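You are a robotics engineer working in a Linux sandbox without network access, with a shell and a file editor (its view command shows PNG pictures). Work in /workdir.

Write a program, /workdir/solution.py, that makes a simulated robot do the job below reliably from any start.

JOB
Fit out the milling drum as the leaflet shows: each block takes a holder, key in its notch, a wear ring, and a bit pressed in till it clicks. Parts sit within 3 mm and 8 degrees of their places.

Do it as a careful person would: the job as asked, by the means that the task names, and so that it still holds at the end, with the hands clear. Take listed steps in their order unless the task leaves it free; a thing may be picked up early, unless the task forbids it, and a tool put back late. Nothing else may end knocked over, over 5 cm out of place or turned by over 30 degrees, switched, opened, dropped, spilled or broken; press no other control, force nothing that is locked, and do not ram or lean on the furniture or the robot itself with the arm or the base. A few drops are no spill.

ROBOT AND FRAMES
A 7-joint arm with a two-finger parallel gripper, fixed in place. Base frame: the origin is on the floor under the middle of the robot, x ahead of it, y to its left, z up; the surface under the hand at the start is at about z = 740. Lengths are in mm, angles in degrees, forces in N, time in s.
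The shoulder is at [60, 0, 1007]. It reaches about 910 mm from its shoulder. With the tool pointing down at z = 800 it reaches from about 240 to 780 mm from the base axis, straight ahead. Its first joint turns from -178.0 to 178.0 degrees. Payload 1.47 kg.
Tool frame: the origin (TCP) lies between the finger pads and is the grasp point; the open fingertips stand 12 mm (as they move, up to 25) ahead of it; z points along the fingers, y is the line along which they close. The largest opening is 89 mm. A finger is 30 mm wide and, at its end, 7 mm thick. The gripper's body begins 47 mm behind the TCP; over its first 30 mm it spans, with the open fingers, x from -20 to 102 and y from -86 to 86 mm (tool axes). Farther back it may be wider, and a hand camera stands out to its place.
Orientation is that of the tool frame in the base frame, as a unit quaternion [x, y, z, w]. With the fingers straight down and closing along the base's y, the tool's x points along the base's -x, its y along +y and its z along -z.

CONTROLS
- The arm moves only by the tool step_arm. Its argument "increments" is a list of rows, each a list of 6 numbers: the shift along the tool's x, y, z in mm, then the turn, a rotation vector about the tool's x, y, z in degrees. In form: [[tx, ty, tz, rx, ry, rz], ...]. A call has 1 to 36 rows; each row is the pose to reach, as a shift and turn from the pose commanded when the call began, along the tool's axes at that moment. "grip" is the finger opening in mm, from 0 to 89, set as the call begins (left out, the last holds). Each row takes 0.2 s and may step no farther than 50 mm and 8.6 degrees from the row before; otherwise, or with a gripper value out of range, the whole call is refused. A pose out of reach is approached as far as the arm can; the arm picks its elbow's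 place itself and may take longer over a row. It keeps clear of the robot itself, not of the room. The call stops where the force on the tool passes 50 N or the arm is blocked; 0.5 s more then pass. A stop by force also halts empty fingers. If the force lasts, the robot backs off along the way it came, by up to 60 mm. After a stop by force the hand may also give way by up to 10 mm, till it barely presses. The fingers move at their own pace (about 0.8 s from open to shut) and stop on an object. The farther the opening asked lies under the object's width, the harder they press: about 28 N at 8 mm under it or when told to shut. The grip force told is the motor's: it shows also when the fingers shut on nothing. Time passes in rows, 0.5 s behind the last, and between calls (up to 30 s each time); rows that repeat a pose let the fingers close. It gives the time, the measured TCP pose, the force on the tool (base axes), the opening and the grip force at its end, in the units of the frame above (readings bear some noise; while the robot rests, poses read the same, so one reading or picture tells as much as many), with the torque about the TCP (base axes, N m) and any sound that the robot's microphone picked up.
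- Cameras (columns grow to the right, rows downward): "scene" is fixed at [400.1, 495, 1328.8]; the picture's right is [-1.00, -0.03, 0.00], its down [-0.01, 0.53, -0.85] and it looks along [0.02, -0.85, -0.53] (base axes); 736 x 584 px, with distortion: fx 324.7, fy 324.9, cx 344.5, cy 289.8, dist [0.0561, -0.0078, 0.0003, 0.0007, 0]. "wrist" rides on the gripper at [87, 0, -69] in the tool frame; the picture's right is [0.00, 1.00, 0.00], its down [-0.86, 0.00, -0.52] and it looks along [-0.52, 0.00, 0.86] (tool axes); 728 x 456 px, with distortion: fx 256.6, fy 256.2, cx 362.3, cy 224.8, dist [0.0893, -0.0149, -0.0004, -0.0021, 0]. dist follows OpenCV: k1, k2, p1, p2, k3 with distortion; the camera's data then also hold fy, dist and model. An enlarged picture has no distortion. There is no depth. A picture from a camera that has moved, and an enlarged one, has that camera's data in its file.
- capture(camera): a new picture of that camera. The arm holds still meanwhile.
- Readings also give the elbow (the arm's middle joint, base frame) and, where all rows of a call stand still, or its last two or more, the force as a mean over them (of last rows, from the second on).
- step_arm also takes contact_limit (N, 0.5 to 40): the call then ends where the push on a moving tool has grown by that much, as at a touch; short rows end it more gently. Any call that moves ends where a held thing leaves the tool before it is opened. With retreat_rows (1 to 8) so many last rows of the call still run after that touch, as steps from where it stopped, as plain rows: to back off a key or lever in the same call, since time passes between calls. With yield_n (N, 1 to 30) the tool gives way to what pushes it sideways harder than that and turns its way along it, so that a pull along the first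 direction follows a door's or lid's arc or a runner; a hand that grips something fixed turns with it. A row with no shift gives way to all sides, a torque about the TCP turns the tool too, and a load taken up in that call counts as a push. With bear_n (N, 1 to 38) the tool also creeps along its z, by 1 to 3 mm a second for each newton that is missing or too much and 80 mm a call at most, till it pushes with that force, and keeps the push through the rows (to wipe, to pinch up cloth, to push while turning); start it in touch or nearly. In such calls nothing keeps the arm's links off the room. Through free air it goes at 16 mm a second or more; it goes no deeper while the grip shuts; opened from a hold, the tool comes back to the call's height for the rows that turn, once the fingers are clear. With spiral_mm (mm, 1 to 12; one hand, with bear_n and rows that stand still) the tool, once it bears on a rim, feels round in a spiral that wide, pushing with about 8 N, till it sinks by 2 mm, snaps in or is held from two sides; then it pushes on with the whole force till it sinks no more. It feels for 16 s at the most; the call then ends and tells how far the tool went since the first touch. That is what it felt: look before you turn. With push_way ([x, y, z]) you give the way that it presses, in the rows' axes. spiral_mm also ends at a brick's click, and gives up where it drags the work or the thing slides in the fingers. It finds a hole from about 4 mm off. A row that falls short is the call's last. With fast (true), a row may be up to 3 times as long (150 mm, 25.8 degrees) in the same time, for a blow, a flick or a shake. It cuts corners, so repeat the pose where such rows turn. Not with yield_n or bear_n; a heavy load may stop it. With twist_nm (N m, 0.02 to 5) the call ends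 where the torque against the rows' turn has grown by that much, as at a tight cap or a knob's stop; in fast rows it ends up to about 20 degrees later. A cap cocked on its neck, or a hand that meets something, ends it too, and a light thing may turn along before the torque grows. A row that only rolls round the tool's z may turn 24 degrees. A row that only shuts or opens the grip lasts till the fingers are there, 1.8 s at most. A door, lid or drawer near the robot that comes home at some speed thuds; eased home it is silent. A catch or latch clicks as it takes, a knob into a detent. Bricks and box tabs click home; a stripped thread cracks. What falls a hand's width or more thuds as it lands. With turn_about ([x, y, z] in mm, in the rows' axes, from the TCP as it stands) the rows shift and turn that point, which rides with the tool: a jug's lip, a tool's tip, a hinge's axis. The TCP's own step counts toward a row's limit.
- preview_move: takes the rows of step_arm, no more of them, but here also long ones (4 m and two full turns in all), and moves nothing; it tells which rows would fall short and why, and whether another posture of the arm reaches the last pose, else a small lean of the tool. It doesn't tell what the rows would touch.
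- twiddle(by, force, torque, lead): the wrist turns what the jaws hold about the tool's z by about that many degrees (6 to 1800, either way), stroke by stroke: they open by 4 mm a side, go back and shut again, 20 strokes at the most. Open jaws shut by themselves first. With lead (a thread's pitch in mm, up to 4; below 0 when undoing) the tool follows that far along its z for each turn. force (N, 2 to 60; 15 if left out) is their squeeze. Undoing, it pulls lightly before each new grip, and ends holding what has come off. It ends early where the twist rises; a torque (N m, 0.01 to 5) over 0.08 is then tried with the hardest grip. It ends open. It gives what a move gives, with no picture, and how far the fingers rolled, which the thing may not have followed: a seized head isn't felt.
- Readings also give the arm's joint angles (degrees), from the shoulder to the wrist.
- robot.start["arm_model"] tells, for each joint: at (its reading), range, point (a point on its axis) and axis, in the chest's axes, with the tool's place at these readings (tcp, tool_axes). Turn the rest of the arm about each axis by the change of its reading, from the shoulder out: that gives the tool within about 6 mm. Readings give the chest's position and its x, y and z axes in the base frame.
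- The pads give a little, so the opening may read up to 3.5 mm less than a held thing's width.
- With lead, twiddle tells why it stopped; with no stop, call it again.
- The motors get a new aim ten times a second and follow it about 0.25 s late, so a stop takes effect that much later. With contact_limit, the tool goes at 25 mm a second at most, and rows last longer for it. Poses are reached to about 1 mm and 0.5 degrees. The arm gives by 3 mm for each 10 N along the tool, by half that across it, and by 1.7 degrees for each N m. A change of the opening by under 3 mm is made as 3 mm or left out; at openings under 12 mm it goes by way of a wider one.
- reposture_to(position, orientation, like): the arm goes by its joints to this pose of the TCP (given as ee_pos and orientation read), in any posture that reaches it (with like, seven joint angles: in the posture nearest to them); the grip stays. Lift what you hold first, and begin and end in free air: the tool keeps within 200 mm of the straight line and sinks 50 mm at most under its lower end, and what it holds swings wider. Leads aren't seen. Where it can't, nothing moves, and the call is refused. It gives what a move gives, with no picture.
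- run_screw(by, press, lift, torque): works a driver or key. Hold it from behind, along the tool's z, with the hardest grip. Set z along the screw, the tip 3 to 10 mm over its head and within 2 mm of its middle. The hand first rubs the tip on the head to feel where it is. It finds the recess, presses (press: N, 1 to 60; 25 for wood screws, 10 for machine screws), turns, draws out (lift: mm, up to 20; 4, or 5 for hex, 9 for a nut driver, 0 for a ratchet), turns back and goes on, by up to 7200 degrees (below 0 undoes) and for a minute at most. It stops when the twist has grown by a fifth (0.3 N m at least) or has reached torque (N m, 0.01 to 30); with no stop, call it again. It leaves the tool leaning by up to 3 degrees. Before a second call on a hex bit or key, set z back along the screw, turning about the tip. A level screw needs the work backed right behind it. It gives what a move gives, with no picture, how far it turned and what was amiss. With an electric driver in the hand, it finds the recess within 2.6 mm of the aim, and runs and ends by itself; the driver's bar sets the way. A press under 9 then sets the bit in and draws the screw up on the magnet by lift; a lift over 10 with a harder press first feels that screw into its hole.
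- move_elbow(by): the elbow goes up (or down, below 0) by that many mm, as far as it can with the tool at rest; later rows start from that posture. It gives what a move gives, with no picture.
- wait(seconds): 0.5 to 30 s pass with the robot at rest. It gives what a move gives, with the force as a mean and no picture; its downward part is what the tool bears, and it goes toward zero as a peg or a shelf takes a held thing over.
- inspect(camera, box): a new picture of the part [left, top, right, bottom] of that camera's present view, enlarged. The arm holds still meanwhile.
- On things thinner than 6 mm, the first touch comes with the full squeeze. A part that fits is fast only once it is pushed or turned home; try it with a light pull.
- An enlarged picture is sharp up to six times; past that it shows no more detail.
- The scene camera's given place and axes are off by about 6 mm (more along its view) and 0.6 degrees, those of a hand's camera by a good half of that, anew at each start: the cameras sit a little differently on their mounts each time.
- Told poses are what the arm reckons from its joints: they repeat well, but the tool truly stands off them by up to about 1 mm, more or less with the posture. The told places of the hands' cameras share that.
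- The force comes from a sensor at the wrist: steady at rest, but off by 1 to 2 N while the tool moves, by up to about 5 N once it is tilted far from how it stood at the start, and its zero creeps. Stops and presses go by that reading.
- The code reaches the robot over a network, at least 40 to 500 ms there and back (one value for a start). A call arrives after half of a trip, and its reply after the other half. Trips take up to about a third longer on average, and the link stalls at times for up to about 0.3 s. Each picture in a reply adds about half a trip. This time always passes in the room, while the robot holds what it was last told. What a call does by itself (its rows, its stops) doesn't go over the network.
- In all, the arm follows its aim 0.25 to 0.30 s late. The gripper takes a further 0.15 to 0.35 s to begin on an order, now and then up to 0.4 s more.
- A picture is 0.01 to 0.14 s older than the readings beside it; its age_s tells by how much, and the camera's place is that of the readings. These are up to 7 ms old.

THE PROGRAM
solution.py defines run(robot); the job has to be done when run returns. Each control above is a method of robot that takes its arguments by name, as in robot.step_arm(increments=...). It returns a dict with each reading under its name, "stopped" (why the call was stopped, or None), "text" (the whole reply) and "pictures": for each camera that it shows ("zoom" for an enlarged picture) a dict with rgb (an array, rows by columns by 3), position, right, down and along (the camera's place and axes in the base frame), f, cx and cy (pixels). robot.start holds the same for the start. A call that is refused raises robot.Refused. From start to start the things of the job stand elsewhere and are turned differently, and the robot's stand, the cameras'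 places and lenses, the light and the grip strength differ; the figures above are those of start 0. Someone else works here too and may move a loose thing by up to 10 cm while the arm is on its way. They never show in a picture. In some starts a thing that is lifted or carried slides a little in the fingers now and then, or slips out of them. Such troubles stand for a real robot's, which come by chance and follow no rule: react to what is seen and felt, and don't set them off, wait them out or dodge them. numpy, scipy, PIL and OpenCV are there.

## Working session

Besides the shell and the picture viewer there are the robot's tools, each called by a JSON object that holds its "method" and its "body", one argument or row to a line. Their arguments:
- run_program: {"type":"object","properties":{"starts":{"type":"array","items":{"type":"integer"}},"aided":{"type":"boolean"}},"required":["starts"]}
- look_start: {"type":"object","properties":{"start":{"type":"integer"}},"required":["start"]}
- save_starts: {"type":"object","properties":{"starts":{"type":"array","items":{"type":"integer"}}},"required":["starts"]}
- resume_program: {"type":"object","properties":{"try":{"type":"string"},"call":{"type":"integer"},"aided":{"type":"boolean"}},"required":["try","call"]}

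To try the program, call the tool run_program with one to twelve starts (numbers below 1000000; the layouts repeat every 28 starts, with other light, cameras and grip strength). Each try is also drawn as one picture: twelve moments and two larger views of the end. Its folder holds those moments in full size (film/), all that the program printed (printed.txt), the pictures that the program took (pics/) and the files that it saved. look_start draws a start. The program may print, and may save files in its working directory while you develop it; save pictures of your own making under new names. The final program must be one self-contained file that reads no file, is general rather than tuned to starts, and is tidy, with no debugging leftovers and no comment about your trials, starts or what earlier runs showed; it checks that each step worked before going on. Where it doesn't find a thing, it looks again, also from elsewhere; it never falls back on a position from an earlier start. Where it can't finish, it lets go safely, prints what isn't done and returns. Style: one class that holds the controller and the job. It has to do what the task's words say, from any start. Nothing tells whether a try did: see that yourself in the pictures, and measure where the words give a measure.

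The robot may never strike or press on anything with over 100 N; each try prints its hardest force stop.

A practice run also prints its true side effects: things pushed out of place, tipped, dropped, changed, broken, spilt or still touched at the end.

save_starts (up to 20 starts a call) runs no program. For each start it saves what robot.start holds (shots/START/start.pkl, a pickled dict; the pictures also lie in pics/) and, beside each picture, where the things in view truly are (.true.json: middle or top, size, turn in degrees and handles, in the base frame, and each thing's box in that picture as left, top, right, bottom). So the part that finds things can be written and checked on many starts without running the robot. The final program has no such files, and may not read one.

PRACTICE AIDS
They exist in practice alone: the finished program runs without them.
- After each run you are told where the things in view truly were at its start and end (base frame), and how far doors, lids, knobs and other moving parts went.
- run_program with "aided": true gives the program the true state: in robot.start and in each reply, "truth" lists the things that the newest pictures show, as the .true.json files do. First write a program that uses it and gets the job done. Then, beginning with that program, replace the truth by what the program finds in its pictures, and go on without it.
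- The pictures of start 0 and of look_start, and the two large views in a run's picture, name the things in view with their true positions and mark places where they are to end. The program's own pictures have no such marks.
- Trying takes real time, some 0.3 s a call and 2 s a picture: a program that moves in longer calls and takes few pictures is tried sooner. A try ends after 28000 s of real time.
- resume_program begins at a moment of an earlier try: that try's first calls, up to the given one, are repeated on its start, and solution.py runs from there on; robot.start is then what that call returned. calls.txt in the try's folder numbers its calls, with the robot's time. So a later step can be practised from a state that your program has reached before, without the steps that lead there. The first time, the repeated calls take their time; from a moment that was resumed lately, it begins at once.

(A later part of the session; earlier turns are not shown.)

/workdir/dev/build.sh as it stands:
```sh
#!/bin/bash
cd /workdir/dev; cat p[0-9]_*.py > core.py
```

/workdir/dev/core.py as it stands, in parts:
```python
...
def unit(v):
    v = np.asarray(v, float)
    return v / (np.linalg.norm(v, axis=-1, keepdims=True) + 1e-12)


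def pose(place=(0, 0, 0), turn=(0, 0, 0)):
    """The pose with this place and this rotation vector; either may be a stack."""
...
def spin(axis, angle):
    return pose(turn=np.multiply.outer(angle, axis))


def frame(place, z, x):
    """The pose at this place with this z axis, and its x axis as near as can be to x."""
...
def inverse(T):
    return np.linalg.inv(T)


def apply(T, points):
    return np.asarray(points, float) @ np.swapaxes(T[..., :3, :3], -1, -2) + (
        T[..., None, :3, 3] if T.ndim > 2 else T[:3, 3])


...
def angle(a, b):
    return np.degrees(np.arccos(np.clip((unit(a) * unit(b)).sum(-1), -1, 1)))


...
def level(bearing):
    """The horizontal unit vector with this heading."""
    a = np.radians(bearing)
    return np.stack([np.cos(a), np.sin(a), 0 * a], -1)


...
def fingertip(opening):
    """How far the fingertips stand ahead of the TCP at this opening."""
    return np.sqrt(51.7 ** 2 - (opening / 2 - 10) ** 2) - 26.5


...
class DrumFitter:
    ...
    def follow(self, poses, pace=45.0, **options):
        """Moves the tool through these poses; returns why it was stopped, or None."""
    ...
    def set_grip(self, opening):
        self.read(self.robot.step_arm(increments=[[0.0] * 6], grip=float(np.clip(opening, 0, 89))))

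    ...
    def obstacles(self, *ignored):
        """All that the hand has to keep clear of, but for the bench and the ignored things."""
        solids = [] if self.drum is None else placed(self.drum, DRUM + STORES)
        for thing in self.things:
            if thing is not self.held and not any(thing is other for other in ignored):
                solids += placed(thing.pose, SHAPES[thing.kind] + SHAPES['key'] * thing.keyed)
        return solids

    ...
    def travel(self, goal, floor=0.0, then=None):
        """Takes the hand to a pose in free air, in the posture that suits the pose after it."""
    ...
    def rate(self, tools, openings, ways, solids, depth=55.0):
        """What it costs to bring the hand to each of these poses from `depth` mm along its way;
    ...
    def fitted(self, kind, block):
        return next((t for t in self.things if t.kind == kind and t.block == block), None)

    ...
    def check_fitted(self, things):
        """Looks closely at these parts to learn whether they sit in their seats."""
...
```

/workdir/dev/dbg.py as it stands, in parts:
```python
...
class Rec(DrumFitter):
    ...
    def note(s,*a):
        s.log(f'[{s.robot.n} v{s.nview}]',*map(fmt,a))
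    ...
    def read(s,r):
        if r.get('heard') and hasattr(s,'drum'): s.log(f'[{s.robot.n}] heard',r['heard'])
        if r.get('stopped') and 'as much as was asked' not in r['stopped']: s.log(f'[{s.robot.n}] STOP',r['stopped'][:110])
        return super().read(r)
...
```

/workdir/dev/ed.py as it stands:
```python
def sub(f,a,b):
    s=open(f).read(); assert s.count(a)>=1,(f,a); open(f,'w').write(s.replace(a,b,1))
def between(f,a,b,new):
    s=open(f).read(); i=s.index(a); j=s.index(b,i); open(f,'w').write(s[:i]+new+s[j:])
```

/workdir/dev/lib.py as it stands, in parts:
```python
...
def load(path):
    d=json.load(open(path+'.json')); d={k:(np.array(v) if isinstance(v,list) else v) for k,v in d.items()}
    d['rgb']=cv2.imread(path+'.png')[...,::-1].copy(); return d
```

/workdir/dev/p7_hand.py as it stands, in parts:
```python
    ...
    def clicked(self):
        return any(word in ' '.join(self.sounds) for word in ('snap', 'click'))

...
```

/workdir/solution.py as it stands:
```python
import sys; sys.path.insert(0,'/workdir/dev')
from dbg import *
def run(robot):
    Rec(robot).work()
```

```bash
cd /workdir/dev; python3 s.py 027 22 21 26 | cut -c1-190
```

```text
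# 027_start21
   ( 53 [53 v20] plan fit holder at [630. 259. 740.] tilt 0 cost 0.4 pitch 0 w44 goal [566. -19. 814.] 1.0 )
[66 v22] in hand 0.59 [-0.8 -0.1 0.6][0. -0.4 0. ]
[66 v22] seat 0.80 [-0.5 1.2 -0.1][0. -0. -0.] 48
   ( 81 [81 v27] plan fit holder at [284. 222. 740.] tilt 0 cost 1.8 pitch 15 w49 goal [535. 61. 828.] 0.9 )
[92 v29] seat 0.83 [0.1 0.5 -0. ][-0. 0. -0.] 63
   ( 116 [116 v34] plan fit holder at [597. 428. 740.] tilt 0 cost 0.7 pitch 15 w44 goal [503. 141. 839.] 0.9 )
[129 v36] seat 0.88 [0.7 0.4 0. ][-0. 0. -0.] 69
   ( 154 [154 v41] plan fit holder at [497. 560. 740.] tilt 0 cost 1.7 pitch 45 w44 goal [470. 221. 847.] 0.8 )
[168 v43] seat 0.77 [0.8 0.3 0.2][-0. -0. -0.] 66
   ( 199 [199 v50] plan fit ring at [374. -178. 740.] tilt 1 cost 1.1 pitch 8 w44 goal [544. -19. 888.] 1.0 )
[211 v52] seat 0.62 [0.1 0.3 0. ][0. 0. -0.] 83
   ( 224 [224 v55] plan fit ring at [331. -275. 740.] tilt 1 cost 1.1 pitch 8 w44 goal [506. 61. 900.] 0.9 )
[236 v57] seat 0.65 [0.3 0.4 0. ][0. 0. 0.] 78
   ( 250 [250 v60] plan fit ring at [412. -367. 740.] tilt 1 cost 2.0 pitch 15 w44 goal [467. 141. 907.] 0.9 )
[263 v62] seat 0.58 [-0. 0.1 0. ][0. 0. 0.] 85
[265 v62] in [0.6 -0.1 1.8][-0.2 -0.1 -0. ] [-0.7, -0.1, 0.8]
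[266 v62] on [0.6 -0.3 1.7][-0.2 -0.1 -0. ] [-0.2, 0.2, 0.5]
   ( 278 [278 v65] plan fit ring at [332. -73. 740.] tilt 1 cost 4.0 pitch 30 w44 goal [427. 221. 911.] 0.8 )
[292 v67] seat 0.71 [0.3 0.1 0. ][0. 0. 0.] 111
[301 v70] check ring 2 0.82 [1.9 1. -0.5] 0.44
   ( 314 [314 v74] plan fit bit at [597. -252. 758.] tilt 89 cost 3.0 pitch 75 w38 goal [554. -19. 855.] 1.0 )
[327 v76] seat 0.67 [0.1 -0.3 0.3][0. 0. -0.] 111
[330 v76] push [0.2 -0.7 1.2][-0.8 -0.1 0.3] 2.45 [-4.4, -0.9, 8.3] False
   ( 346 [346 v79] plan fit bit at [262. -176. 758.] tilt 90 cost 4.5 pitch 30 w38 goal [519. 61. 868.] 0.9 )
[359 v81] seat 0.78 [0.3 -0.1 -0. ][0. 0. -0.] 107
[361 v81] in [-0. -0.3 25.2][0.3 0.2 0.1] [-0.2, -0.2, -3.2]
[362 v81] push [0.6 -4.2 10. ][-2.8 -0.4 -0.1] 9.75 [-4.5, 0.2, 9.3] False
[368 v82] press 12.00 [''] [-0.3, 0.0, 1.7] [1.6 0.7 -12. ][0.2 0.1 0.1] [-0.35 -0.76 -10.46]
[370] STOP stopped in row 21: the force on the tool passed its limit at 50 N (the readings are from after the stop); the
   ( 378 [378 v84] plan fit bit at [250. -124. 758.] tilt 90 cost 4.1 pitch 90 w38 goal [483. 141. 877.] 0.9 )
[392 v86] seat 0.59 [-0.1 -0.1 0.2][0. 0. -0.] 82
[394 v86] in [-0. -0.4 39.6][0. 0.2 -0.3] [-0.9, -0.3, 0.1]
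[395] STOP stopped in row 1: it sank and bears again, or is held from two sides; the commanded pose is now the measured o
[395 v86] spiral [2.1 -4. 18.5][-0.8 0.1 -0.1] stopped in row 1: it sank and bears again, or is held from t
   ( 408 [408 v89] plan fit bit at [406. 9. 760.] tilt 91 cost 4.9 pitch 90 w38 goal [446. 221. 883.] 0.8 )
[422 v91] seat 0.54 [-0.1 0.1 0.1][-0. -0. 0.] 79
[424 v91] in [-0.8 2.1 25.6][0.5 0.3 -0.3] [1.0, -0.4, -7.0]
[425 v91] push [-0.7 3.9 5.9][2.3 0.4 0.5] 4.45 [-12.0, -0.1, 7.8] False
[435 v92] press 3.78 [''] [-12.5, -2.8, 12.1] [0.9 -1.7 -3.8][0.4 0.1 -0. ] [-1.3 -0.31 -5.95]
# 027_start22
   ( 46 [46 v20] plan fit holder at [223. 280. 740.] tilt 0 cost 0.9 pitch 15 w44 goal [554. 315. 814.] 1.0 )
[56 v22] seat 0.82 [-0.4 0.7 -0.1][-0. -0. -0.] 59
   ( 77 [77 v27] plan fit holder at [227. 481. 740.] tilt 0 cost 1.3 pitch 0 w44 goal [476. 350. 828.] 0.9 )
[91 v29] seat 0.82 [-0.5 0.4 -0. ][-0. -0. -0.] 57
   ( 117 [117 v34] plan fit holder at [122. 495. 740.] tilt 0 cost 0.6 pitch 15 w44 goal [397. 384. 839.] 0.9 )
[130 v36] seat 0.88 [-0.1 -0.1 -0. ][0. -0. -0.] 71
   ( 150 [150 v41] plan fit holder at [208. 687. 740.] tilt 0 cost 1.9 pitch 30 w49 goal [317. 417. 847.] 0.8 )
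[164 v43] seat 0.86 [0.3 -0.1 0.1][0. -0. -0.] 55
   ( 192 [192 v50] plan fit ring at [629. 378. 740.] tilt 1 cost 0.5 pitch 0 w44 goal [539. 300. 888.] 1.0 )
[203 v52] seat 0.73 [0.2 0.2 -0. ][0. 0. 0.] 71
   ( 216 [216 v55] plan fit ring at [350. 184. 740.] tilt 1 cost 1.9 pitch 0 w44 goal [456. 329. 900.] 0.9 )
[225 v57] seat 0.81 [0.5 0.3 0. ][0. 0. 0.] 72
   ( 238 [238 v60] plan fit ring at [519. 20. 740.] tilt 1 cost 1.9 pitch 8 w44 goal [371. 358. 907.] 0.9 )
[248 v62] seat 0.70 [-0.1 0.2 -0. ][0. -0. 0.] 86
[250 v62] in [0.6 0.8 1.8][0. 0.1 -0.1] [-0.6, -0.1, -0.5]
[251 v62] on [0.3 0.7 1.6][0. -0.3 0.2] [-5.4, -3.9, 8.2]
   ( 263 [263 v65] plan fit ring at [778. -23. 740.] tilt 0 cost 2.2 pitch 15 w44 goal [286. 386. 911.] 0.8 )
[276 v67] seat 0.70 [0. 0.2 0. ][0. 0. 0.] 83
   ( 303 [303 v74] plan fit bit at [483. 40. 759.] tilt 89 cost 2.2 pitch 75 w38 goal [546. 307. 855.] 1.0 )
[317 v76] seat 0.72 [-0.2 -0.2 0.2][0. -0. -0.] 113
[320 v76] push [0.4 -0.7 2.6][-1.2 -0.3 0.7] 2.43 [-3.1, -3.6, 7.0] False
[329 v77] press 1.94 [''] [-5.8, -4.6, 11.2] [2.2 0.6 -1.9][-0. 0.3 -0.2] [0.87 -0.5 -2.61]
   ( 341 [341 v79] plan fit bit at [646. -118. 759.] tilt 90 cost 2.3 pitch 75 w38 goal [465. 338. 868.] 0.9 )
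[352 v81] seat 0.75 [0.1 -0.5 -0.3][0. -0. -0.] 118
[355 v81] push [0.3 1.5 1.4][1. -0. -0.5] 2.42 [-4.4, -5.2, 7.5] False
   ( 375 [375 v84] plan fit bit at [752. 248. 759.] tilt 89 cost 3.9 pitch 90 w38 goal [382. 369. 877.] 0.9 )
[389 v86] seat 0.58 [0.5 -0.2 -0.2][0. 0. -0.] 81
[400 v87] press -0.21 [''] [-7.5, -6.1, 11.1] [2.1 -0.9 -0.2][0.2 0.2 -0. ] [0.17 1.05 -0.37]
   ( 409 [409 v89] plan fit bit at [484. 140. 760.] tilt 91 cost 5.0 pitch 90 w38 goal [300. 400. 883.] 0.8 )
[423 v91] seat 0.61 [0.4 -0.2 0. ][0. 0. -0.] 81
[425 v91] in [-1.3 -1. 36.8][-0.3 0.3 -0.1] [0.1, -1.5, -4.5]
[426] STOP stopped in row 1: it sank and bears again, or is held from two sides; the commanded pose is now the measured o
[426 v91] spiral [-1.1 -0.8 19.6][-0.3 0.3 -0.7] stopped in row 1: it sank and bears again, or is held from t
[436 v92] press -1.24 [''] [-4.6, -5.8, 10.0] [3.6 -0.4 -0.3][0. 0.3 -0. ] [-1.41 0.8 -0.36]
[443 v94] check bit 3 0.78 [2.5 -0.6 -0.2] 1.03
[443 v94] !!! the bit doesn't sit right
[446 v94] press -1.44 [''] [-4.5, -5.0, 9.5] [3.8 -0.1 -0.1][0.4 0.2 -0.1] [-3.25 0.56 0.17]
[453 v96] check bit 3 0.78 [2.6 -0.6 -0. ] 1.26
[453 v96] !!! the bit doesn't sit right
[456 v96] press -0.85 [''] [-4.5, -7.4, 11.1] [2.8 -0.6 -0.3][0.1 0.2 0.4] [-3.56 0.58 0.04]
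[463 v98] check bit 3 0.77 [2.3 -0.4 -0. ] 0.98
[463 v98] !!! the bit doesn't sit right
[466 v98] press -1.49 [''] [-4.5, -5.6, 9.9] [3.4 -0.1 0.1][0.2 -0.2 -0.1] [-2.97 0.61 0.04]
[473 v100] check bit 3 0.79 [2.5 -0.5 0.1] 1.10
[473 v100] !!! the bit doesn't sit right
[476 v100] press -1.41 [''] [-4.9, -5.9, 10.9] [3.4 -1.1 0. ][0.3 0.1 -0.1] [-3.35 0.59 -0.09]
[483 v102] check bit 3 0.78 [2.5 -0.6 0.1] 1.25
[483 v102] !!! the bit doesn't sit right
[486 v102] press -1.09 [''] [-3.9, -5.9, 9.7] [3. -0.4 -0.2][0. 0.1 0.1] [-3.44 0.62 -0.07]
[493 v104] check bit 3 0.77 [2.8 -0.5 0.1] 1.41
[493 v104] !!! the bit doesn't sit right
[496 v104] press -1.32 [''] [-3.7, -6.2, 9.9] [3.4 -0.4 -0.1][0.1 -0. 0. ] [-3.81 0.34 -0.13]
[503 v106] check bit 3 0.78 [2.5 -0.6 -0. ] 0.98
[503 v106] !!! the bit doesn't sit right
[506 v106] press -1.57 [''] [-4.5, -6.1, 10.3] [3.7 -0.3 0.1][0.1 0.2 -0.1] [-3.17 0.72 0.05]
[513 v108] check bit 3 0.78 [2.7 -0.4 0.2] 1.28
[513 v108] !!! the bit doesn't sit right
[516 v108] press -1.17 [''] [-3.6, -6.4, 10.0] [3. -0.2 -0.1][0.1 -0. 0. ] [-3.64 0.33 -0.14]
[523 v110] check bit 3 0.78 [2.2 -0.3 -0.2] 0.84
# 027_start26
   ( 49 [49 v20] plan fit holder at [256. 423. 740.] tilt 0 cost 0.6 pitch 15 w44 goal [625. 315. 814.] 1.0 )
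[62 v22] seat 0.80 [0.1 0.1 0. ][-0. -0. -0.] 59
   ( 85 [85 v27] plan fit holder at [134. 474. 740.] tilt 0 cost 0.5 pitch 0 w44 goal [547. 350. 828.] 0.9 )
[97 v29] in hand 0.61 [0.9 0.2 -5.3][0. 0. -0.]
[99 v30] seat 0.82 [0.2 0.2 0.1][-0. -0. -0.] 57
   ( 122 [122 v35] plan fit holder at [147. 636. 740.] tilt 0 cost 0.6 pitch 15 w44 goal [468. 383. 839.] 0.9 )
[135 v37] in hand 0.61 [2.5 0.1 -3.8][0.2 -0.9 -0. ]
[135 v37] seat 0.88 [0.3 -0.1 0.1][0. 0. -0.] 71
[137 v37] in [-0.4 -0.3 8. ][-0. -0.1 -0.1] [0.0, -0.8, -5.2]
[138 v37] on [-0.5 -0.4 8.1][-0.2 -0.1 -0. ] [-0.2, -0.9, -4.9]
[140 v37] notch 3 9.37
[142 v37] notch -3 0.23
   ( 163 [163 v42] plan fit holder at [82. 552. 740.] tilt 0 cost 0.6 pitch 15 w44 goal [388. 416. 847.] 0.8 )
[175 v44] in hand 0.59 [1.1 0.3 -0.6][0.2 -0.3 0. ]
[175 v44] seat 0.87 [0.2 -0.2 0. ][-0. 0. -0.] 61
   ( 206 [206 v51] plan fit ring at [492. 163. 740.] tilt 0 cost 1.4 pitch 0 w44 goal [610. 300. 888.] 1.0 )
[217 v53] seat 0.76 [0.3 0.6 -0. ][-0. 0. -0.] 70
   ( 229 [229 v56] plan fit ring at [663. 54. 740.] tilt 0 cost 0.5 pitch 0 w44 goal [527. 329. 899.] 0.9 )
[241 v58] seat 0.66 [0.1 0.3 -0. ][0. -0. 0.] 70
[243 v58] in [-0.1 -0.1 1.6][-0.1 -0.2 -0.2] [-0.9, -0.8, 0.1]
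[244 v58] on [0.1 -0. 1.5][-0.1 -0.2 -0.2] [-0.4, -0.5, -0.4]
   ( 255 [255 v61] plan fit ring at [836. 20. 740.] tilt 1 cost 3.0 pitch 30 w44 goal [442. 357. 907.] 0.9 )
[268 v63] seat 0.67 [0.3 0.2 -0.1][0. 0. 0.] 117
[281 v66] plan shove bit at [718. 226. 758.] tilt 89 cost 17.4 pitch 12 [62. 78. 0.]
[288 v67] shoved [65. 82. -0.] [-1.3, -1.5, 0.7] None
   ( 299 [299 v69] plan fit ring at [636. 174. 740.] tilt 0 cost 2.0 pitch 8 w44 goal [357. 385. 911.] 0.8 )
[308] heard thud
[308] STOP stopped in row 4: the held thing left the tool; the commanded pose is now the measured one
[308 v70] !!! the ring slipped out of the fingers
[339 v84] refit bit 0.20 [1.2 -3.8 0.6][-2.5 -1.3 0. ]
[339 v84] refit bit 0.43 [-2.7 0.3 -0.3][-1.1 4.2 0. ]
[339 v84] found [0, 1, 0]
[374 v98] refit bit 0.69 [5.8 2.8 1.3][2.9 -3.7 -0. ]
[374 v98] found [0, 1, 0]
[374 v98] !!! had to look for a ring
[394 v108] found [0, 1, 0]
[394 v108] !!! had to look for a ring
[414 v118] found [0, 1, 0]
[414 v118] !!! had to look for a ring
[434 v128] found [0, 1, 0]
[434 v128] !!! had to look for a ring
[454 v138] found [0, 1, 0]
[454 v138] !!! had to look for a ring
[474 v148] found [0, 1, 0]
[474 v148] !!! had to look for a ring
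[494 v158] found [0, 1, 0]
[494 v158] !!! had to look for a ring
[514 v168] found [0, 1, 0]
[514 v168] !!! had to look for a ring
   ( 536 [536 v174] plan fit bit at [750. -58. 759.] tilt 90 cost 2.2 pitch 60 w38 goal [617. 307. 855.] 1.0 )
[543 v175] grip 45.60 38.00 [-0.6, -0.6, 0.7]
[545 v175] !!! the fingers didn't get a true hold of the bit
   ( 555 [555 v177] plan fit bit at [619. -28. 759.] tilt 89 cost 3.1 pitch 75 w38 goal [617. 307. 855.] 1.0 )
[566 v179] seat 0.72 [-0.2 0. -0. ][0. -0. -0.] 115
[569 v179] push [-1.4 0.4 3.6][1.1 1. 0.8] 2.00 [-5.6, -3.7, 8.8] False
[577 v180] press 2.85 [''] [-6.4, -4.6, 13.2] [2.3 1.6 -2.8][-0.3 0.5 -0. ] [1.05 -1.13 -3.49]
   ( 589 [589 v182] plan fit bit at [749. -57. 759.] tilt 90 cost 5.2 pitch 60 w38 goal [536. 338. 868.] 0.9 )
[596 v183] grip 45.60 38.00 [-1.9, -0.5, 1.7]
[598 v183] !!! the fingers didn't get a true hold of the bit
[606 v185] plan fit bit at [644. 462. 758.] tilt 89 cost 8.4 pitch 75 w38 goal [536. 338. 868.] 0.9
[618 v187] seat 0.80 [0. 0.1 0.1][-0. -0. 0.] 113
[620 v187] in [-0.6 0.4 23.7][0.1 0.5 -0.3] [0.2, 0.0, -6.4]
[621 v187] push [-0.7 -0.1 12.7][-0.7 0.3 -0.3] 10.95 [-2.9, -4.0, 8.7] False
[630 v188] press 8.46 [''] [-1.1, -0.7, 2.3] [3.8 0.9 -8.5][-0.3 0.7 -0.2] [-0.23 0.78 -13.03]
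[632 v188] press 7.97 ['', '', ''] [-18.8, -13.4, 29.9] [4.7 0.5 -8. ][-0.1 0.6 -0. ] [-0.23 0.78 -13.03]
[633] STOP stopped in row 2: the force on the tool passed its limit at 50 N (the readings are from after the stop); the c
   ( 644 [644 v190] plan fit bit at [749. -57. 758.] tilt 90 cost 4.1 pitch 75 w38 goal [453. 369. 877.] 0.9 )
[651 v191] grip 46.10 38.00 [-1.9, -0.7, 2.6]
[653 v191] !!! the fingers didn't get a true hold of the bit
[663 v193] plan fit bit at [748. -57. 759.] tilt 90 cost 7.1 pitch 75 w38 goal [453. 369. 877.] 0.9
[670 v194] grip 46.10 38.00 [-0.9, -0.6, 3.5]
[672 v194] !!! the fingers didn't get a true hold of the bit
[682 v196] plan fit bit at [749. -57. 759.] tilt 90 cost 9.3 pitch 45 w38 goal [453. 369. 877.] 0.9
[689 v197] grip 46.10 38.00 [-1.1, -0.5, 1.2]
[691 v197] !!! the fingers didn't get a true hold of the bit
[701 v199] plan shift bit at [748. -57. 758.] tilt 90 cost 7.5 pitch 105 w38 goal [680. -3. 758.] 0.0
[708 v200] grip 46.10 38.00 [-1.4, -0.3, 3.5]
[710 v200] !!! the fingers didn't get a true hold of the bit
[720 v202] plan shift bit at [747. -57. 759.] tilt 90 cost 7.9 pitch 90 w38 goal [680. -3. 758.] 0.0
[727 v203] grip 45.60 38.00 [0.1, -0.4, 0.5]
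[729 v203] !!! the fingers didn't get a true hold of the bit
[739 v205] plan fit bit at [746. -57. 758.] tilt 90 cost 7.6 pitch 45 w38 goal [453. 369. 877.] 0.9
[751 v207] seat 0.79 [-0. -0. -0.][-0. -0. -0.] 114
[753 v207] in [-0.1 0.6 24. ][0.4 -0.2 -0.1] [0.8, 1.3, -5.9]
[754 v207] push [-0.1 0.8 17.3][1.9 0.6 0.1] 13.54 [-8.6, -8.1, 13.5] False
```

```bash
cd /workdir; python3 -c "
import json
d=json.load(open('shots/0/pics/000_scene.true.json'))
print({k:v for k,v in d.items() if k!='things'})
for t in d['things']: print(t)
" | cut -c1-420; ls runs/027_start22 | grep -v '^v\|^show'; cat runs/027_start22/printed.txt
```

```text
{'time_s': 0.0}
{'name': 'bit holder', 'centre': [722.0, 43.0, 781.0], 'size': [44.0, 49.0, 83.0], 'yaw': 58.0, 'tilt': 0, 'foot_top_z': [740.0, 823.0], 'box': [180, 381, 208, 420]}
{'name': 'wear ring', 'centre': [191.0, -320.0, 745.0], 'size': [44.0, 44.0, 10.0], 'yaw': -93.0, 'tilt': 0, 'foot_top_z': [740.0, 750.0], 'box': [414, 309, 428, 321]}
{'name': 'bit holder', 'centre': [710.0, -109.0, 781.0], 'size': [44.0, 49.0, 83.0], 'yaw': 135.0, 'tilt': 0, 'foot_top_z': [740.0, 823.0], 'box': [214, 333, 238, 365]}
{'name': 'wear ring', 'centre': [218.0, -240.0, 745.0], 'size': [44.0, 44.0, 10.0], 'yaw': 156.0, 'tilt': 0, 'foot_top_z': [740.0, 750.0], 'box': [408, 326, 424, 338]}
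{'name': 'bit holder', 'centre': [587.0, -277.0, 781.0], 'size': [44.0, 49.0, 83.0], 'yaw': 86.0, 'tilt': 0, 'foot_top_z': [740.0, 823.0], 'box': [280, 297, 298, 321]}
{'name': 'wear ring', 'centre': [104.0, -356.0, 745.0], 'size': [44.0, 44.0, 10.0], 'yaw': 86.0, 'tilt': 0, 'foot_top_z': [740.0, 750.0], 'box': [440, 304, 455, 314]}
{'name': 'bit holder', 'centre': [523.0, -105.0, 791.0], 'size': [44.0, 49.0, 83.0], 'yaw': 154.0, 'tilt': 0, 'foot_top_z': [750.0, 833.0], 'box': [292, 332, 311, 365]}
{'name': 'wear ring', 'centre': [27.0, -432.0, 745.0], 'size': [44.0, 44.0, 10.0], 'yaw': 142.0, 'tilt': 0, 'foot_top_z': [740.0, 750.0], 'box': [458, 291, 473, 301]}
{'name': 'cutter bit', 'centre': [287.0, -175.0, 759.0], 'size': [38.0, 38.0, 97.0], 'yaw': -174.0, 'tilt': 90, 'foot_top_z': [740.0, 778.0], 'box': [376, 335, 413, 350]}
{'name': 'cutter bit', 'centre': [273.0, -529.0, 759.0], 'size': [38.0, 38.0, 97.0], 'yaw': 49.0, 'tilt': 90, 'foot_top_z': [736.0, 781.0], 'box': [377, 270, 400, 283]}
{'name': 'cutter bit', 'centre': [95.0, -616.0, 759.0], 'size': [38.0, 38.0, 97.0], 'yaw': 126.0, 'tilt': 90, 'foot_top_z': [740.0, 778.0], 'box': [422, 260, 444, 272]}
{'name': 'cutter bit', 'centre': [292.0, -750.0, 759.0], 'size': [38.0, 38.0, 97.0], 'yaw': 178.0, 'tilt': 90, 'foot_top_z': [740.0, 778.0], 'box': [368, 246, 391, 253]}
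{'name': 'bit block', 'centre': [283.0, -634.0, 760.0], 'size': [130.0, 130.0, 40.0], 'yaw': -126.0, 'tilt': 0, 'foot_top_z': [740.0, 780.0], 'box': [361, 249, 407, 275]}
calls.txt
film
film.png
log.txt
pics
printed.txt
solution.py
Setback: the bit doesn't sit right.
Setback: the bit doesn't sit right.
Setback: the bit doesn't sit right.
Setback: the bit doesn't sit right.
Setback: the bit doesn't sit right.
Setback: the bit doesn't sit right.
Setback: the bit doesn't sit right.
Setback: the bit doesn't sit right.
The drum is fitted out.
```

```bash
cd /workdir/runs; grep -H " check bit" 02[5-7]_start*/log.txt | sed 's/_start/ /; s/\/log.txt:/ /' | awk '{$3="";$4="";print}' | sort -k5,5n -s | cut -c1-90 | awk '{k=$1" "$2" "$5; if(!(k in s)){s[k]=1; print}}' | head -120
```

```text
025 10   check bit 0 0.75 [0.1 1. 0.3] 0.28
025 14   check bit 0 0.78 [ 0.2 -0.2 -0. ] 0.66
025 16   check bit 0 0.76 [0.5 0.7 1.1] 0.31
025 30   check bit 0 0.71 [0. 0.3 0.9] 0.66
025 33   check bit 0 0.77 [-0.1 -0.1 0.4] 0.79
025 34   check bit 0 0.75 [0.5 0.6 0.3] 0.31
025 36   check bit 0 0.80 [ 0.4 -0.3 0.5] 0.33
025 40   check bit 0 0.76 [-1.2 -0.5 -0.3] 1.05
025 41   check bit 0 0.75 [ 0.8 -0.2 -0.9] 0.65
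025 43   check bit 0 0.75 [0.4 0.7 0.1] 0.47
025 45   check bit 0 0.74 [ 0.7 0.3 -1.1] 0.45
025 47   check bit 0 0.80 [ 0.2 0.4 -0.4] 0.48
027 21   check bit 0 0.77 [ 0.1 0.4 -0.5] 0.58
027 22   check bit 0 0.78 [ 0.3 -0.2 -0.5] 0.64
027 23   check bit 0 0.77 [ 0.4 -0.3 -0.1] 0.47
027 24   check bit 0 0.75 [ 0.2 -1. 1.1] 1.49
027 25   check bit 0 0.79 [0.8 0.1 0.8] 0.91
027 26   check bit 0 0.77 [ 0.4 0.1 -0.1] 0.29
027 38   check bit 0 0.75 [ 0.5 -0.1 0.2] 0.78
027 61   check bit 0 0.76 [ 0.9 0.3 -0.6] 0.37
027 64   check bit 0 0.73 [ 0.7 -0.1 0.1] 0.79
027 71   check bit 0 0.75 [0.2 0.5 0. ] 0.70
027 73   check bit 0 0.75 [-0.6 0.8 0. ] 0.65
025 10   check bit 1 0.72 [ 0.6 0. -0.5] 0.49
025 14   check bit 1 0.75 [ 0.3 -0.1 -0.4] 0.37
025 16   check bit 1 0.75 [0.9 0.1 0.3] 0.52
025 30   check bit 1 0.71 [0.7 0.1 0.3] 0.56
025 33   check bit 1 0.77 [ 0.3 -0. -0.3] 0.29
025 34   check bit 1 0.73 [ 0.9 0.4 -0.6] 0.48
025 36   check bit 1 0.79 [ 0.1 -0.2 -0.1] 0.61
025 40   check bit 1 0.74 [ 0.1 -0.8 -0.7] 0.63
025 41   check bit 1 0.76 [ 1. 0.3 -0.7] 0.67
025 43   check bit 1 0.75 [ 0.4 -0.5 -0.3] 0.67
025 45   check bit 1 0.71 [ 0.2 -0.7 -1.2] 1.36
025 47   check bit 1 0.76 [ 0.6 0. -0.6] 0.41
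027 21   check bit 1 0.75 [ 0.1 0.6 -0.6] 0.90
027 22   check bit 1 0.78 [-0.4 -0.1 0.5] 1.04
027 23   check bit 1 0.74 [ 0.6 -0.1 -0.7] 0.47
027 24   check bit 1 0.74 [-0.2 -0. 0.6] 0.85
027 25   check bit 1 0.77 [ 0.8 0.1 -0.5] 0.69
027 26   check bit 1 0.74 [ 0.8 -0. -0.5] 0.16
027 38   check bit 1 0.74 [0.3 0.3 0.2] 0.64
027 61   check bit 1 0.75 [ 0.8 -0.2 -0.5] 0.37
027 64   check bit 1 0.74 [ 1.2 -0.1 0.3] 0.63
027 71   check bit 1 0.72 [ 0.4 -0.1 -0.6] 0.51
027 73   check bit 1 0.73 [-0.4 -0.1 -0.3] 1.33
025 10   check bit 2 0.77 [0.6 0.1 0.4] 0.32
025 14   check bit 2 0.78 [1.3 0.4 0.1] 0.33
025 16   check bit 2 0.73 [1.1 0.5 0.2] 0.51
025 30   check bit 2 0.75 [0.8 0.1 0.6] 0.21
025 33   check bit 2 0.79 [ 0.8 -0. 0.2] 0.10
025 34   check bit 2 0.74 [ 0.4 -0.2 0.3] 0.49
025 36   check bit 2 0.79 [ 1.3 -0.1 0.6] 0.22
025 40   check bit 2 0.76 [ 1.4 -1.1 0.6] 0.42
025 41   check bit 2 0.78 [ 1. -0.6 -0.3] 0.80
025 43   check bit 2 0.73 [ 0.2 -0.5 -0.1] 1.31
025 45   check bit 2 0.74 [ 0.8 -0.2 -0. ] 0.65
025 47   check bit 2 0.79 [ 1. 0.1 -0. ] 0.61
027 21   check bit 2 0.78 [ 1.6 0.5 -0.6] 0.28
027 22   check bit 2 0.78 [ 1. 0. -0.3] 0.32
027 23   check bit 2 0.78 [-0.2 -0.8 0. ] 0.65
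027 24   check bit 2 0.76 [ 0.2 -0.8 0.8] 0.83
027 25   check bit 2 0.78 [ 0.8 -0.1 0.3] 0.45
027 26   check bit 2 0.77 [ 0.6 -0.2 -0. ] 0.29
027 38   check bit 2 0.78 [0.6 0.2 0.3] 0.55
027 61   check bit 2 0.76 [ 0.6 -0. -0.4] 0.69
027 64   check bit 2 0.73 [ 0.7 -0.1 0.3] 0.62
027 71   check bit 2 0.76 [ 1.2 0.3 -0.3] 0.32
027 73   check bit 2 0.76 [ 0.8 -0.2 0.4] 0.33
025 14   check bit 3 0.76 [1.3 0.2 0. ] 0.23
025 16   check bit 3 0.74 [ 1.2 0.1 -0.3] 0.50
025 30   check bit 3 0.74 [ 0.4 -0.2 0.2] 0.53
025 34   check bit 3 0.76 [ 0.9 -0.1 -0.2] 0.17
025 36   check bit 3 0.77 [1.1 0.1 0.1] 0.32
025 40   check bit 3 0.75 [ 3.4 -0.9 1.1] 1.58
025 41   check bit 3 0.78 [ 1.3 -0.4 -0.5] 0.19
025 43   check bit 3 0.78 [ 3.1 -0.4 0.1] 1.62
025 45   check bit 3 0.74 [ 2.9 -0.5 0.4] 1.18
025 47   check bit 3 0.76 [ 1.7 0.2 -0.4] 0.26
027 21   check bit 3 0.75 [ 1.6 0.3 -0.2] 0.09
027 22   check bit 3 0.78 [ 2.5 -0.6 -0.2] 1.03
027 24   check bit 3 0.77 [ 0.2 -0.3 0.3] 0.49
027 25   check bit 3 0.77 [ 1. -0. -0.1] 0.34
027 38   check bit 3 0.75 [ 0.9 -0.3 0.1] 0.26
027 61   check bit 3 0.77 [ 2.5 -0.2 0.3] 1.10
027 64   check bit 3 0.75 [ 1.7 -0.2 -0.7] 0.30
027 71   check bit 3 0.77 [ 1.6 -0.3 -0.6] 0.34
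027 73   check bit 3 0.78 [2. 0.1 0.5] 0.79
```

```bash
cd /workdir; ls runs/027_start22 | grep '^v' | tail -3; sed -n 420,450p runs/027_start22/calls.txt; grep -n "" runs/027_start22/log.txt | sed -n '/408 \|409 /,+32p' | cut -c1-170; cat dev/res.sh
```

```text
v110.pkl
v111.pkl
v112.pkl
420 828.6 s reposture_to
421 831.3 s reposture_to
422 832.8 s step_arm
423 833.0 s inspect
424 834.6 s step_arm
425 837.4 s step_arm
426 842.2 s step_arm
427 847.1 s step_arm
428 849.4 s step_arm
429 851.3 s step_arm
430 851.5 s inspect
431 853.7 s step_arm
432 855.4 s reposture_to
433 857.0 s reposture_to
434 858.1 s step_arm
435 860.1 s step_arm
436 865.9 s step_arm
437 867.4 s step_arm
438 869.0 s step_arm
439 871.0 s reposture_to
440 872.1 s step_arm
441 872.3 s inspect
442 874.6 s reposture_to
443 874.8 s inspect
444 876.9 s reposture_to
445 877.8 s step_arm
446 883.8 s step_arm
447 885.3 s step_arm
448 886.8 s step_arm
449 888.9 s reposture_to
450 890.1 s step_arm
181:[409 v89] refit bit 0.75 [ 0.4 -0.3  0.4][-0.8 -0.   0. ]
182:== state 409 bit 3 t=803
183:[409 v89] plan fit bit at [484. 140. 760.] tilt 91 cost 5.0 pitch 90 w38 goal [300. 400. 883.] 0.8
184:[415 v90] refit bit 0.80 [-0.2 -0.2  0.4][ 0.1 -0.1  0. ]
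185:[416 v90] down [ 0.2 -0.4 -0.2][ 0.2 -0.1  0.3] None
186:[417 v90] grip 37.20 38.00 [-0.5, -0.5, -0.2]
187:[418 v90] lift 37.20 [-0.3, -0.3, -3.8] None [ 0.  0. 30.]
188:[423 v91] in hand 0.83 [ 0.9 -0.1  1.2][-0.3 -0.7  0. ]
189:[423 v91] seat 0.61 [ 0.4 -0.2  0. ][ 0.  0. -0.] 81
190:[425 v91] in [-1.3 -1.  36.8][-0.3  0.3 -0.1] [0.1, -1.5, -4.5]
191:[426] STOP stopped in row 1: it sank and bears again, or is held from two sides; the commanded pose is now the measured o
192:[426 v91] spiral [-1.1 -0.8 19.6][-0.3  0.3 -0.7] stopped in row 1: it sank and bears again, or is held from t
193:[427] heard snap
194:[427 v91] push [-0.2 -0.4  0.5][-0.9  0.1  0.1] 1.81 [-7.0, -6.1, 10.4] True
195:[430 v92] refit bit 0.72 [ 0.1 -0.1 -0.2][-0.  -0.1  0. ]
196:== state 430 bit 3 t=851
197:[436 v92] press -1.24 [''] [-4.6, -5.8, 10.0] [ 3.6 -0.4 -0.3][ 0.   0.3 -0. ] [-1.41  0.8  -0.36]
198:== state 437 end None t=867
199:[443 v94] check bit 3 0.78 [ 2.5 -0.6 -0.2] 1.03
200:[443 v94] !!! the bit doesn't sit right
201:== state 443 bit 3 t=875
202:[446 v94] press -1.44 [''] [-4.5, -5.0, 9.5] [ 3.8 -0.1 -0.1][ 0.4  0.2 -0.1] [-3.25  0.56  0.17]
203:== state 447 end None t=885
204:[453 v96] check bit 3 0.78 [ 2.6 -0.6 -0. ] 1.26
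205:[453 v96] !!! the bit doesn't sit right
206:== state 453 bit 3 t=892
207:[456 v96] press -0.85 [''] [-4.5, -7.4, 11.1] [ 2.8 -0.6 -0.3][0.1 0.2 0.4] [-3.56  0.58  0.04]
208:== state 457 end None t=903
209:[463 v98] check bit 3 0.77 [ 2.3 -0.4 -0. ] 0.98
210:[463 v98] !!! the bit doesn't sit right
211:== state 463 bit 3 t=910
212:[466 v98] press -1.49 [''] [-4.5, -5.6, 9.9] [ 3.4 -0.1  0.1][ 0.2 -0.2 -0.1] [-2.97  0.61  0.04]
213:== state 467 end None t=921
#!/bin/bash
# res.sh RUN state : solution.py resumes from that checkpoint
cat > /workdir/solution.py <<F
import sys; sys.path.insert(0,'/workdir/dev')
from dbg import *
def run(robot):
    J=Rec(robot,'/workdir/runs/$1/state$2.pkl'); ${3:-pass}
    J.work()
F
```

```bash
cd /workdir/dev; cat > e2.py <<'E'
from ed import *
between('p7_hand.py','    def press(self, thing):','ZZZ' if 0 else '            self.check_fitted([thing])\n' if 0 else "        self.follow([pose(30 * axis) @ self.tool], 8)\n        if thing.clicked:",'''    def bear_down(self, start, goal, axis, clicked):
        """Presses along an axis till the click. The arm gives way aslant under load, which would jam
        a bit, so each short step also steers the tool back over the goal."""
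        self.follow([pose(3 * axis) @ start], 4)
        unloaded, aim = np.array(self.reply['force']), self.tool[:3, 3]
        for _ in range(30):
            push = (self.reply['force'] - unloaded) @ axis
            miss = ((goal if push > 4 else start) - self.tool)[:3, 3]
            aside = miss - (miss @ axis) * axis
            seated = (clicked or self.clicked()) and push > 10
            self.note('bear', push, -miss @ axis, aside @ self.drum[:3, :3], self.reply['force'], self.sounds[-1])
            if (seated and np.linalg.norm(aside) < 0.6) or push > 43 or (self.tool - goal)[:3, 3] @ axis < -5:
                break
            step = aside / max(1, np.linalg.norm(aside) / 2) - (not seated) * min(2.5, (47 - push) / 6) * axis
            row = [*(step @ self.tool[:3, :3]), 0, 0, 0]
            aim = aim + step
            if self.read(self.robot.step_arm(increments=[row]))['stopped']:
                return
        self.follow([pose(self.tool[:3, 3] - aim) @ self.tool], 3)

    def press(self, thing):
        """Pushes a bit home with the shut fingertips till it clicks, and sets its stack upright."""
        seat = self.seat('bit', thing.block)
        axis, tip = seat[:3, 2], apply(thing.pose, Z * 97)
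        # The stack sags towards the notch: the tip is led a little past upright, and the fingertips'
        # long side runs that way.
        homeward = apply(seat, (-1, 0, 97)) - tip
        rolls, leans = np.arange(0, 360, 30), np.array([0, -12, 12, -24, 24])[:, None]
        tools = (frame(tip, axis, seat[:3, 0]) @ spin(Z, rolls) @ spin(Y, 180 + leans)
                 @ pose(-Z * fingertip(0)))
        costs = (self.rate(pose(homeward) @ tools, 0, axis, self.obstacles(thing), 25 - homeward @ axis)
                 + np.abs(leans) / 8 + 2 * np.abs(level(rolls)[:, 1]))
        start = tools.reshape(-1, 4, 4)[costs.argmin()]
        goal = pose(homeward) @ start
        self.travel(pose(25 * axis) @ start, then=goal)
        self.set_grip(0)
        self.sounds.clear()
        self.bear_down(start, goal, axis, thing.clicked)
        self.note('press', angle(start[:3, 2], -axis), self.sounds, self.reply['force'], inverse(goal) @ self.tool, homeward @ seat[:3, :3])
        thing.clicked = thing.clicked or self.clicked()
''')
E
python3 e2.py; ./build.sh
cat >> dbg.py <<'E'
def resumed(robot,run,k):
    d=pickle.load(open(f'/workdir/runs/{run}/v{k:03d}.pkl','rb')); n=int(run.split('start')[1])
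    first=pickle.load(open(f'/workdir/shots/{n if os.path.exists(f"/workdir/shots/{n}") else n%28}/start.pkl','rb'))
    now=robot.start
    class R:
        start=dict(first,**{a:b for a,b in now.items() if a!='pictures'}); Refused=robot.Refused
        def __getattr__(s,k): return getattr(robot,k)
    J=Rec(R()); J.mount=d['mount']; J.drum=d['drum']; J.bench=J.drum[2,3]; J.things=d['things']
    J.held=next((t for t,h in zip(J.things,d['held']) if h),None)
    return J
E
cat > ../solution.py <<'E'
import sys; sys.path.insert(0,'/workdir/dev')
from dbg import *
def run(robot):
    J=resumed(robot,'027_start22',94)
    t=J.fitted('bit',3)
    for k in range(2):
        with suppress(Trouble): J.check_fitted([t])
        J.press(t)
    with suppress(Trouble): J.check_fitted([t])
    J.robot.wait(seconds=20)
    with suppress(Trouble): J.check_fitted([t])
    print(open('log.txt').read())
E
```

```text
(no output)
```

{"method": "resume_program", "body": {
  "try": "027_start22",
  "call": 443
}}

```text
start 22: the program ran to its end; ended at 959 s after 52 calls; force stops 0; side effects: none; picture: runs/029_start22/film.png
truly, at the start (base frame, mm): bit holder middle [124.0, 496.0, 781.0], turned 123.0 degrees; wear ring middle [519.0, 20.0, 745.0], turned -157.0 degrees; bit holder middle [228.0, 483.0, 781.0], turned 172.0 degrees; wear ring middle [629.0, 378.0, 745.0], turned 142.0 degrees; bit holder middle [227.0, 279.0, 781.0], turned 89.0 degrees; wear ring middle [350.0, 184.0, 745.0], turned -168.0 degrees; bit holder middle [209.0, 685.0, 781.0], turned 23.0 degrees; wear ring middle [778.0, -24.0, 745.0], turned 132.0 degrees; cutter bit middle [490.0, -8.0, 759.0], turned -172.0 degrees; cutter bit middle [611.0, -85.0, 759.0],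 turned 136.0 degrees; cutter bit middle [533.0, 144.0, 759.0], turned -77.0 degrees; cutter bit middle [784.0, 211.0, 759.0], turned -49.0 degrees; bit block middle [665.0, 132.0, 760.0], turned -36.0 degrees
truly, at the end (base frame, mm): bit holder middle [381.0, 367.0, 874.0], turned -45.0 degrees; wear ring middle [369.0, 355.0, 911.0], turned -126.0 degrees; bit holder middle [463.0, 336.0, 865.0], turned -45.0 degrees; wear ring middle [538.0, 298.0, 892.0], turned 128.0 degrees; bit holder middle [545.0, 304.0, 852.0], turned -45.0 degrees; wear ring middle [454.0, 327.0, 904.0], turned -155.0 degrees; bit holder middle [298.0, 398.0, 880.0], turned -45.0 degrees; wear ring middle [283.0, 382.0, 914.0], turned 91.0 degrees; cutter bit middle [537.0, 296.0, 901.0], turned 4.0 degrees; cutter bit middle [452.0, 325.0, 914.0], turned 84.0 degrees; cutter bit middle [279.0, 379.0, 922.0], turned 125.0 degrees; cutter bit middle [366.0, 352.0, 920.0], turned 70.0 degrees; holder block middle [145.0, 617.0, 758.0], turned -46.0 degrees
[6 v2] check bit 3 0.75 [ 2.4 -0.4  0.5] 0.58
[9 v2] bear 0.00 3.33 [-0.25  0.68 -0.17] [-0.2, -0.1, -0.3] 
[10 v2] bear -0.04 1.31 [ 0.38 -0.66  0.26] [-0.2, -0.2, -0.4] 
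[11 v2] bear 3.15 -0.13 [-0.94  0.62 -0.63] [-1.7, -0.9, 2.4] 
[12 v2] bear 8.36 0.34 [ 1.43 -0.72  0.97] [-2.1, -3.2, 7.4] 
[13 v2] bear 12.62 -0.43 [ 0.03 -0.29  0.02] [-4.3, -5.9, 10.2] 
[14 v2] press 24.00 ['', '', '', '', '', ''] [-0.3, -0.3, -0.2] [ 0.2 -0.2  0.3][ 0.2 -0.2  0. ] [-3.78  0.56 -0.49]
[23 v4] check bit 3 0.76 [ 1.1 -0.4 -0.3] 0.31
[26 v4] bear 0.00 2.91 [0.21 0.28 0.14] [0.0, -0.1, -0.5] 
[27 v4] bear 1.47 0.83 [-0.11 -0.07 -0.08] [-0.7, -0.4, 0.8] 
[28 v4] bear 6.87 0.36 [ 0.86 -0.29  0.58] [-2.0, -3.1, 5.4] 
[29 v4] bear 9.31 -0.30 [-0.25 -0.22 -0.17] [-3.5, -3.8, 7.3] 
[30 v4] bear 14.71 -1.26 [-1.28 -0.49 -0.86] [-4.9, -6.2, 12.0] 
[31 v4] bear 13.70 -1.22 [-0.94 -0.42 -0.64] [-3.7, -3.8, 12.5] 
[32 v4] bear 13.42 -1.15 [-0.7  -0.43 -0.47] [-3.6, -3.6, 12.3] 
[33 v4] bear 14.31 -0.60 [ 0.27 -0.01  0.18] [-4.7, -3.5, 12.9] 
[34 v4] press 24.00 ['', '', '', '', '', '', '', '', ''] [-0.3, -0.2, 0.4] [-0.4 -0.1  0.6][ 0.   0.4 -0. ] [-2.1   0.23  0.33]
[43 v6] check bit 3 0.75 [ 2.5 -0.4  0.2] 0.88
[52 v8] check bit 3 0.75 [ 2.4 -0.3  0.2] 0.92
```

```bash
cd /workdir/dev; cat > e2.py <<'E'
from ed import *
sub('p7_hand.py',"        self.follow([pose(self.tool[:3, 3] - aim) @ self.tool], 3)\n","        uphill = unit(Z - axis * axis[2])\n        self.follow([pose(self.tool[:3, 3] - aim + 1.5 * uphill) @ self.tool], 2)\n")
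sub('p7_hand.py',"(seated and np.linalg.norm(aside) < 0.6)","(seated and np.linalg.norm(aside) < 1)")
E
python3 e2.py; ./build.sh
cat > ../solution.py <<'E'
import sys; sys.path.insert(0,'/workdir/dev')
from dbg import *
def run(robot):
    J=resumed(robot,'027_start22',94)
    t=J.fitted('bit',3)
    for k in range(6):
        with suppress(Trouble): J.check_fitted([t])
        J.press(t)
    with suppress(Trouble): J.check_fitted([t])
    print(open('log.txt').read())
E
```

```text
(no output)
```

{"method": "resume_program", "body": {
  "try": "027_start22",
  "call": 443
}}

```text
start 22: the program ran to its end; ended at 1014 s after 105 calls; force stops 0; side effects: none; picture: runs/030_start22/film.png
truly, at the start (base frame, mm): bit holder middle [124.0, 496.0, 781.0], turned 123.0 degrees; wear ring middle [519.0, 20.0, 745.0], turned -157.0 degrees; bit holder middle [228.0, 483.0, 781.0], turned 172.0 degrees; wear ring middle [629.0, 378.0, 745.0], turned 142.0 degrees; bit holder middle [227.0, 279.0, 781.0], turned 89.0 degrees; wear ring middle [350.0, 184.0, 745.0], turned -168.0 degrees; bit holder middle [209.0, 685.0, 781.0], turned 23.0 degrees; wear ring middle [778.0, -24.0, 745.0], turned 132.0 degrees; cutter bit middle [490.0, -8.0, 759.0], turned -172.0 degrees; cutter bit middle [611.0, -85.0, 759.0], turned 136.0 degrees; cutter bit middle [533.0, 144.0, 759.0], turned -77.0 degrees; cutter bit middle [784.0, 211.0, 759.0], turned -49.0 degrees; bit block middle [665.0, 132.0, 760.0], turned -36.0 degrees
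truly, at the end (base frame, mm): bit holder middle [381.0, 367.0, 874.0], turned -45.0 degrees; wear ring middle [369.0, 355.0, 911.0], turned -126.0 degrees; bit holder middle [463.0, 336.0, 865.0], turned -45.0 degrees; wear ring middle [538.0, 298.0, 892.0], turned 128.0 degrees; bit holder middle [545.0, 304.0, 852.0], turned -45.0 degrees; wear ring middle [454.0, 327.0, 904.0], turned -155.0 degrees; bit holder middle [299.0, 398.0, 879.0], turned -45.0 degrees; wear ring middle [284.0, 383.0, 914.0], turned 91.0 degrees; cutter bit middle [537.0, 296.0, 901.0], turned 4.0 degrees; cutter bit middle [452.0, 325.0, 914.0], turned 84.0 degrees; cutter bit middle [280.0, 379.0, 922.0], turned 125.0 degrees; cutter bit middle [366.0, 352.0, 920.0], turned 70.0 degrees; holder block middle [145.0, 617.0, 758.0], turned -46.0 degrees
1.35] [-1.5, -2.3, 5.5] 
[12 v2] bear 10.32 0.16 [ 0.62 -0.22  0.42] [-4.7, -4.2, 7.9] 
[13 v2] press 24.00 ['', '', '', '', ''] [0.0, -0.2, -0.5] [ 0.1 -0.2 -0.4][-0.  -0.1 -0.2] [-4.27  0.39 -0.16]
[22 v4] check bit 3 0.75 [ 1.  -0.5 -0.5] 0.20
[25 v4] bear 0.00 2.97 [-0.03  0.08 -0.02] [-0.1, -0.3, -0.7] 
[26 v4] bear 2.31 1.26 [-0.07 -0.2  -0.04] [-0.1, -1.1, 1.7] 
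[27 v4] bear 7.65 0.52 [ 1.05 -0.72  0.71] [-2.0, -3.9, 5.9] 
[28 v4] bear 11.36 -0.58 [-0.45 -0.43 -0.3 ] [-4.3, -4.7, 8.9] 
[29 v4] press 24.00 ['', '', '', '', ''] [0.0, -0.2, -0.2] [ 1.2 -0.4  0.3][-0.1  0.   0.1] [-1.87  0.52  0.51]
[38 v6] check bit 3 0.76 [ 0.9 -0.5 -0.4] 0.15
[41 v6] bear 0.00 2.62 [0.14 0.28 0.1 ] [-0.2, 0.0, -0.5] 
[42 v6] bear 2.21 0.68 [-0.47 -0.71 -0.32] [-0.6, -1.0, 1.5] 
[43 v6] bear 6.63 0.15 [ 0.9  -1.21  0.61] [-2.7, -1.9, 5.4] 
[44 v6] bear 10.87 -0.42 [-0.54 -0.43 -0.37] [-4.2, -4.4, 8.6] 
[45 v6] press 24.00 ['', '', '', '', ''] [0.0, -0.1, -0.5] [ 2.  -0.9 -0.6][-0.2 -0.2 -0. ] [-1.89  0.36  0.36]
[54 v8] check bit 3 0.77 [ 1.  -0.6 -0.3] 0.22
[57 v8] bear 0.00 3.07 [0.2  0.39 0.13] [-0.2, 0.0, -0.5] 
[58 v8] bear -0.04 0.83 [-0.04  0.05 -0.03] [0.0, -0.1, -0.5] 
[59 v8] bear 4.58 0.24 [ 0.71 -0.79  0.48] [-1.5, -2.3, 3.3] 
[60 v8] bear 8.45 -0.63 [-0.5  -1.06 -0.34] [-3.3, -3.6, 6.5] 
[61 v8] bear 12.08 -1.09 [-1.23 -0.49 -0.83] [-4.8, -3.1, 10.4] 
[62 v8] bear 12.84 -1.10 [-1.08 -0.35 -0.73] [-4.9, -2.4, 11.6] 
[63 v8] bear 12.23 -0.56 [0.17 0.07 0.12] [-4.2, -2.4, 11.2] 
[64 v8] press 24.00 ['', '', '', '', '', '', '', ''] [0.0, -0.1, -0.7] [ 0.8 -0.  -0.3][-0.1  0.  -0.1] [-1.83  0.48  0.32]
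[73 v10] check bit 3 0.76 [ 1.8 -0.4 -0.3] 0.37
[76 v10] bear 0.00 2.50 [0.4  0.42 0.27] [0.2, -0.2, -0.5] 
[77 v10] bear 2.33 0.89 [-0.83 -0.28 -0.56] [-0.5, -1.2, 1.5] 
[78 v10] bear 6.62 0.42 [ 1.53 -0.44  1.03] [-2.3, -2.5, 5.2] 
[79 v10] bear 11.40 -0.23 [-0.01 -0.36 -0.01] [-4.2, -4.7, 9.0] 
[80 v10] press 24.00 ['', '', '', '', ''] [0.1, -0.1, -0.5] [ 2.  -0.4 -0.7][-0.1  0.1 -0.2] [-3.08  0.3   0.31]
[89 v12] check bit 3 0.75 [ 1.  -0.5 -0.2] 0.39
[92 v12] bear 0.00 2.27 [0.02 0.9  0.01] [0.0, -0.1, -0.2] 
[93 v12] bear 1.44 0.72 [ 0.18 -0.51  0.12] [0.1, -0.9, 1.2] 
[94 v12] bear 7.10 -0.08 [ 0.47 -0.79  0.31] [-2.6, -3.3, 5.6] 
[95 v12] bear 10.21 -0.63 [-0.21 -0.36 -0.14] [-3.9, -4.4, 8.2] 
[96 v12] press 24.00 ['', '', '', '', ''] [-0.1, -0.8, 0.0] [ 1.6 -1.1  0.1][-0.1  0.  -0. ] [-1.92  0.21  0.22]
[105 v14] check bit 3 0.75 [ 1.  -0.5 -0.3] 0.18
```

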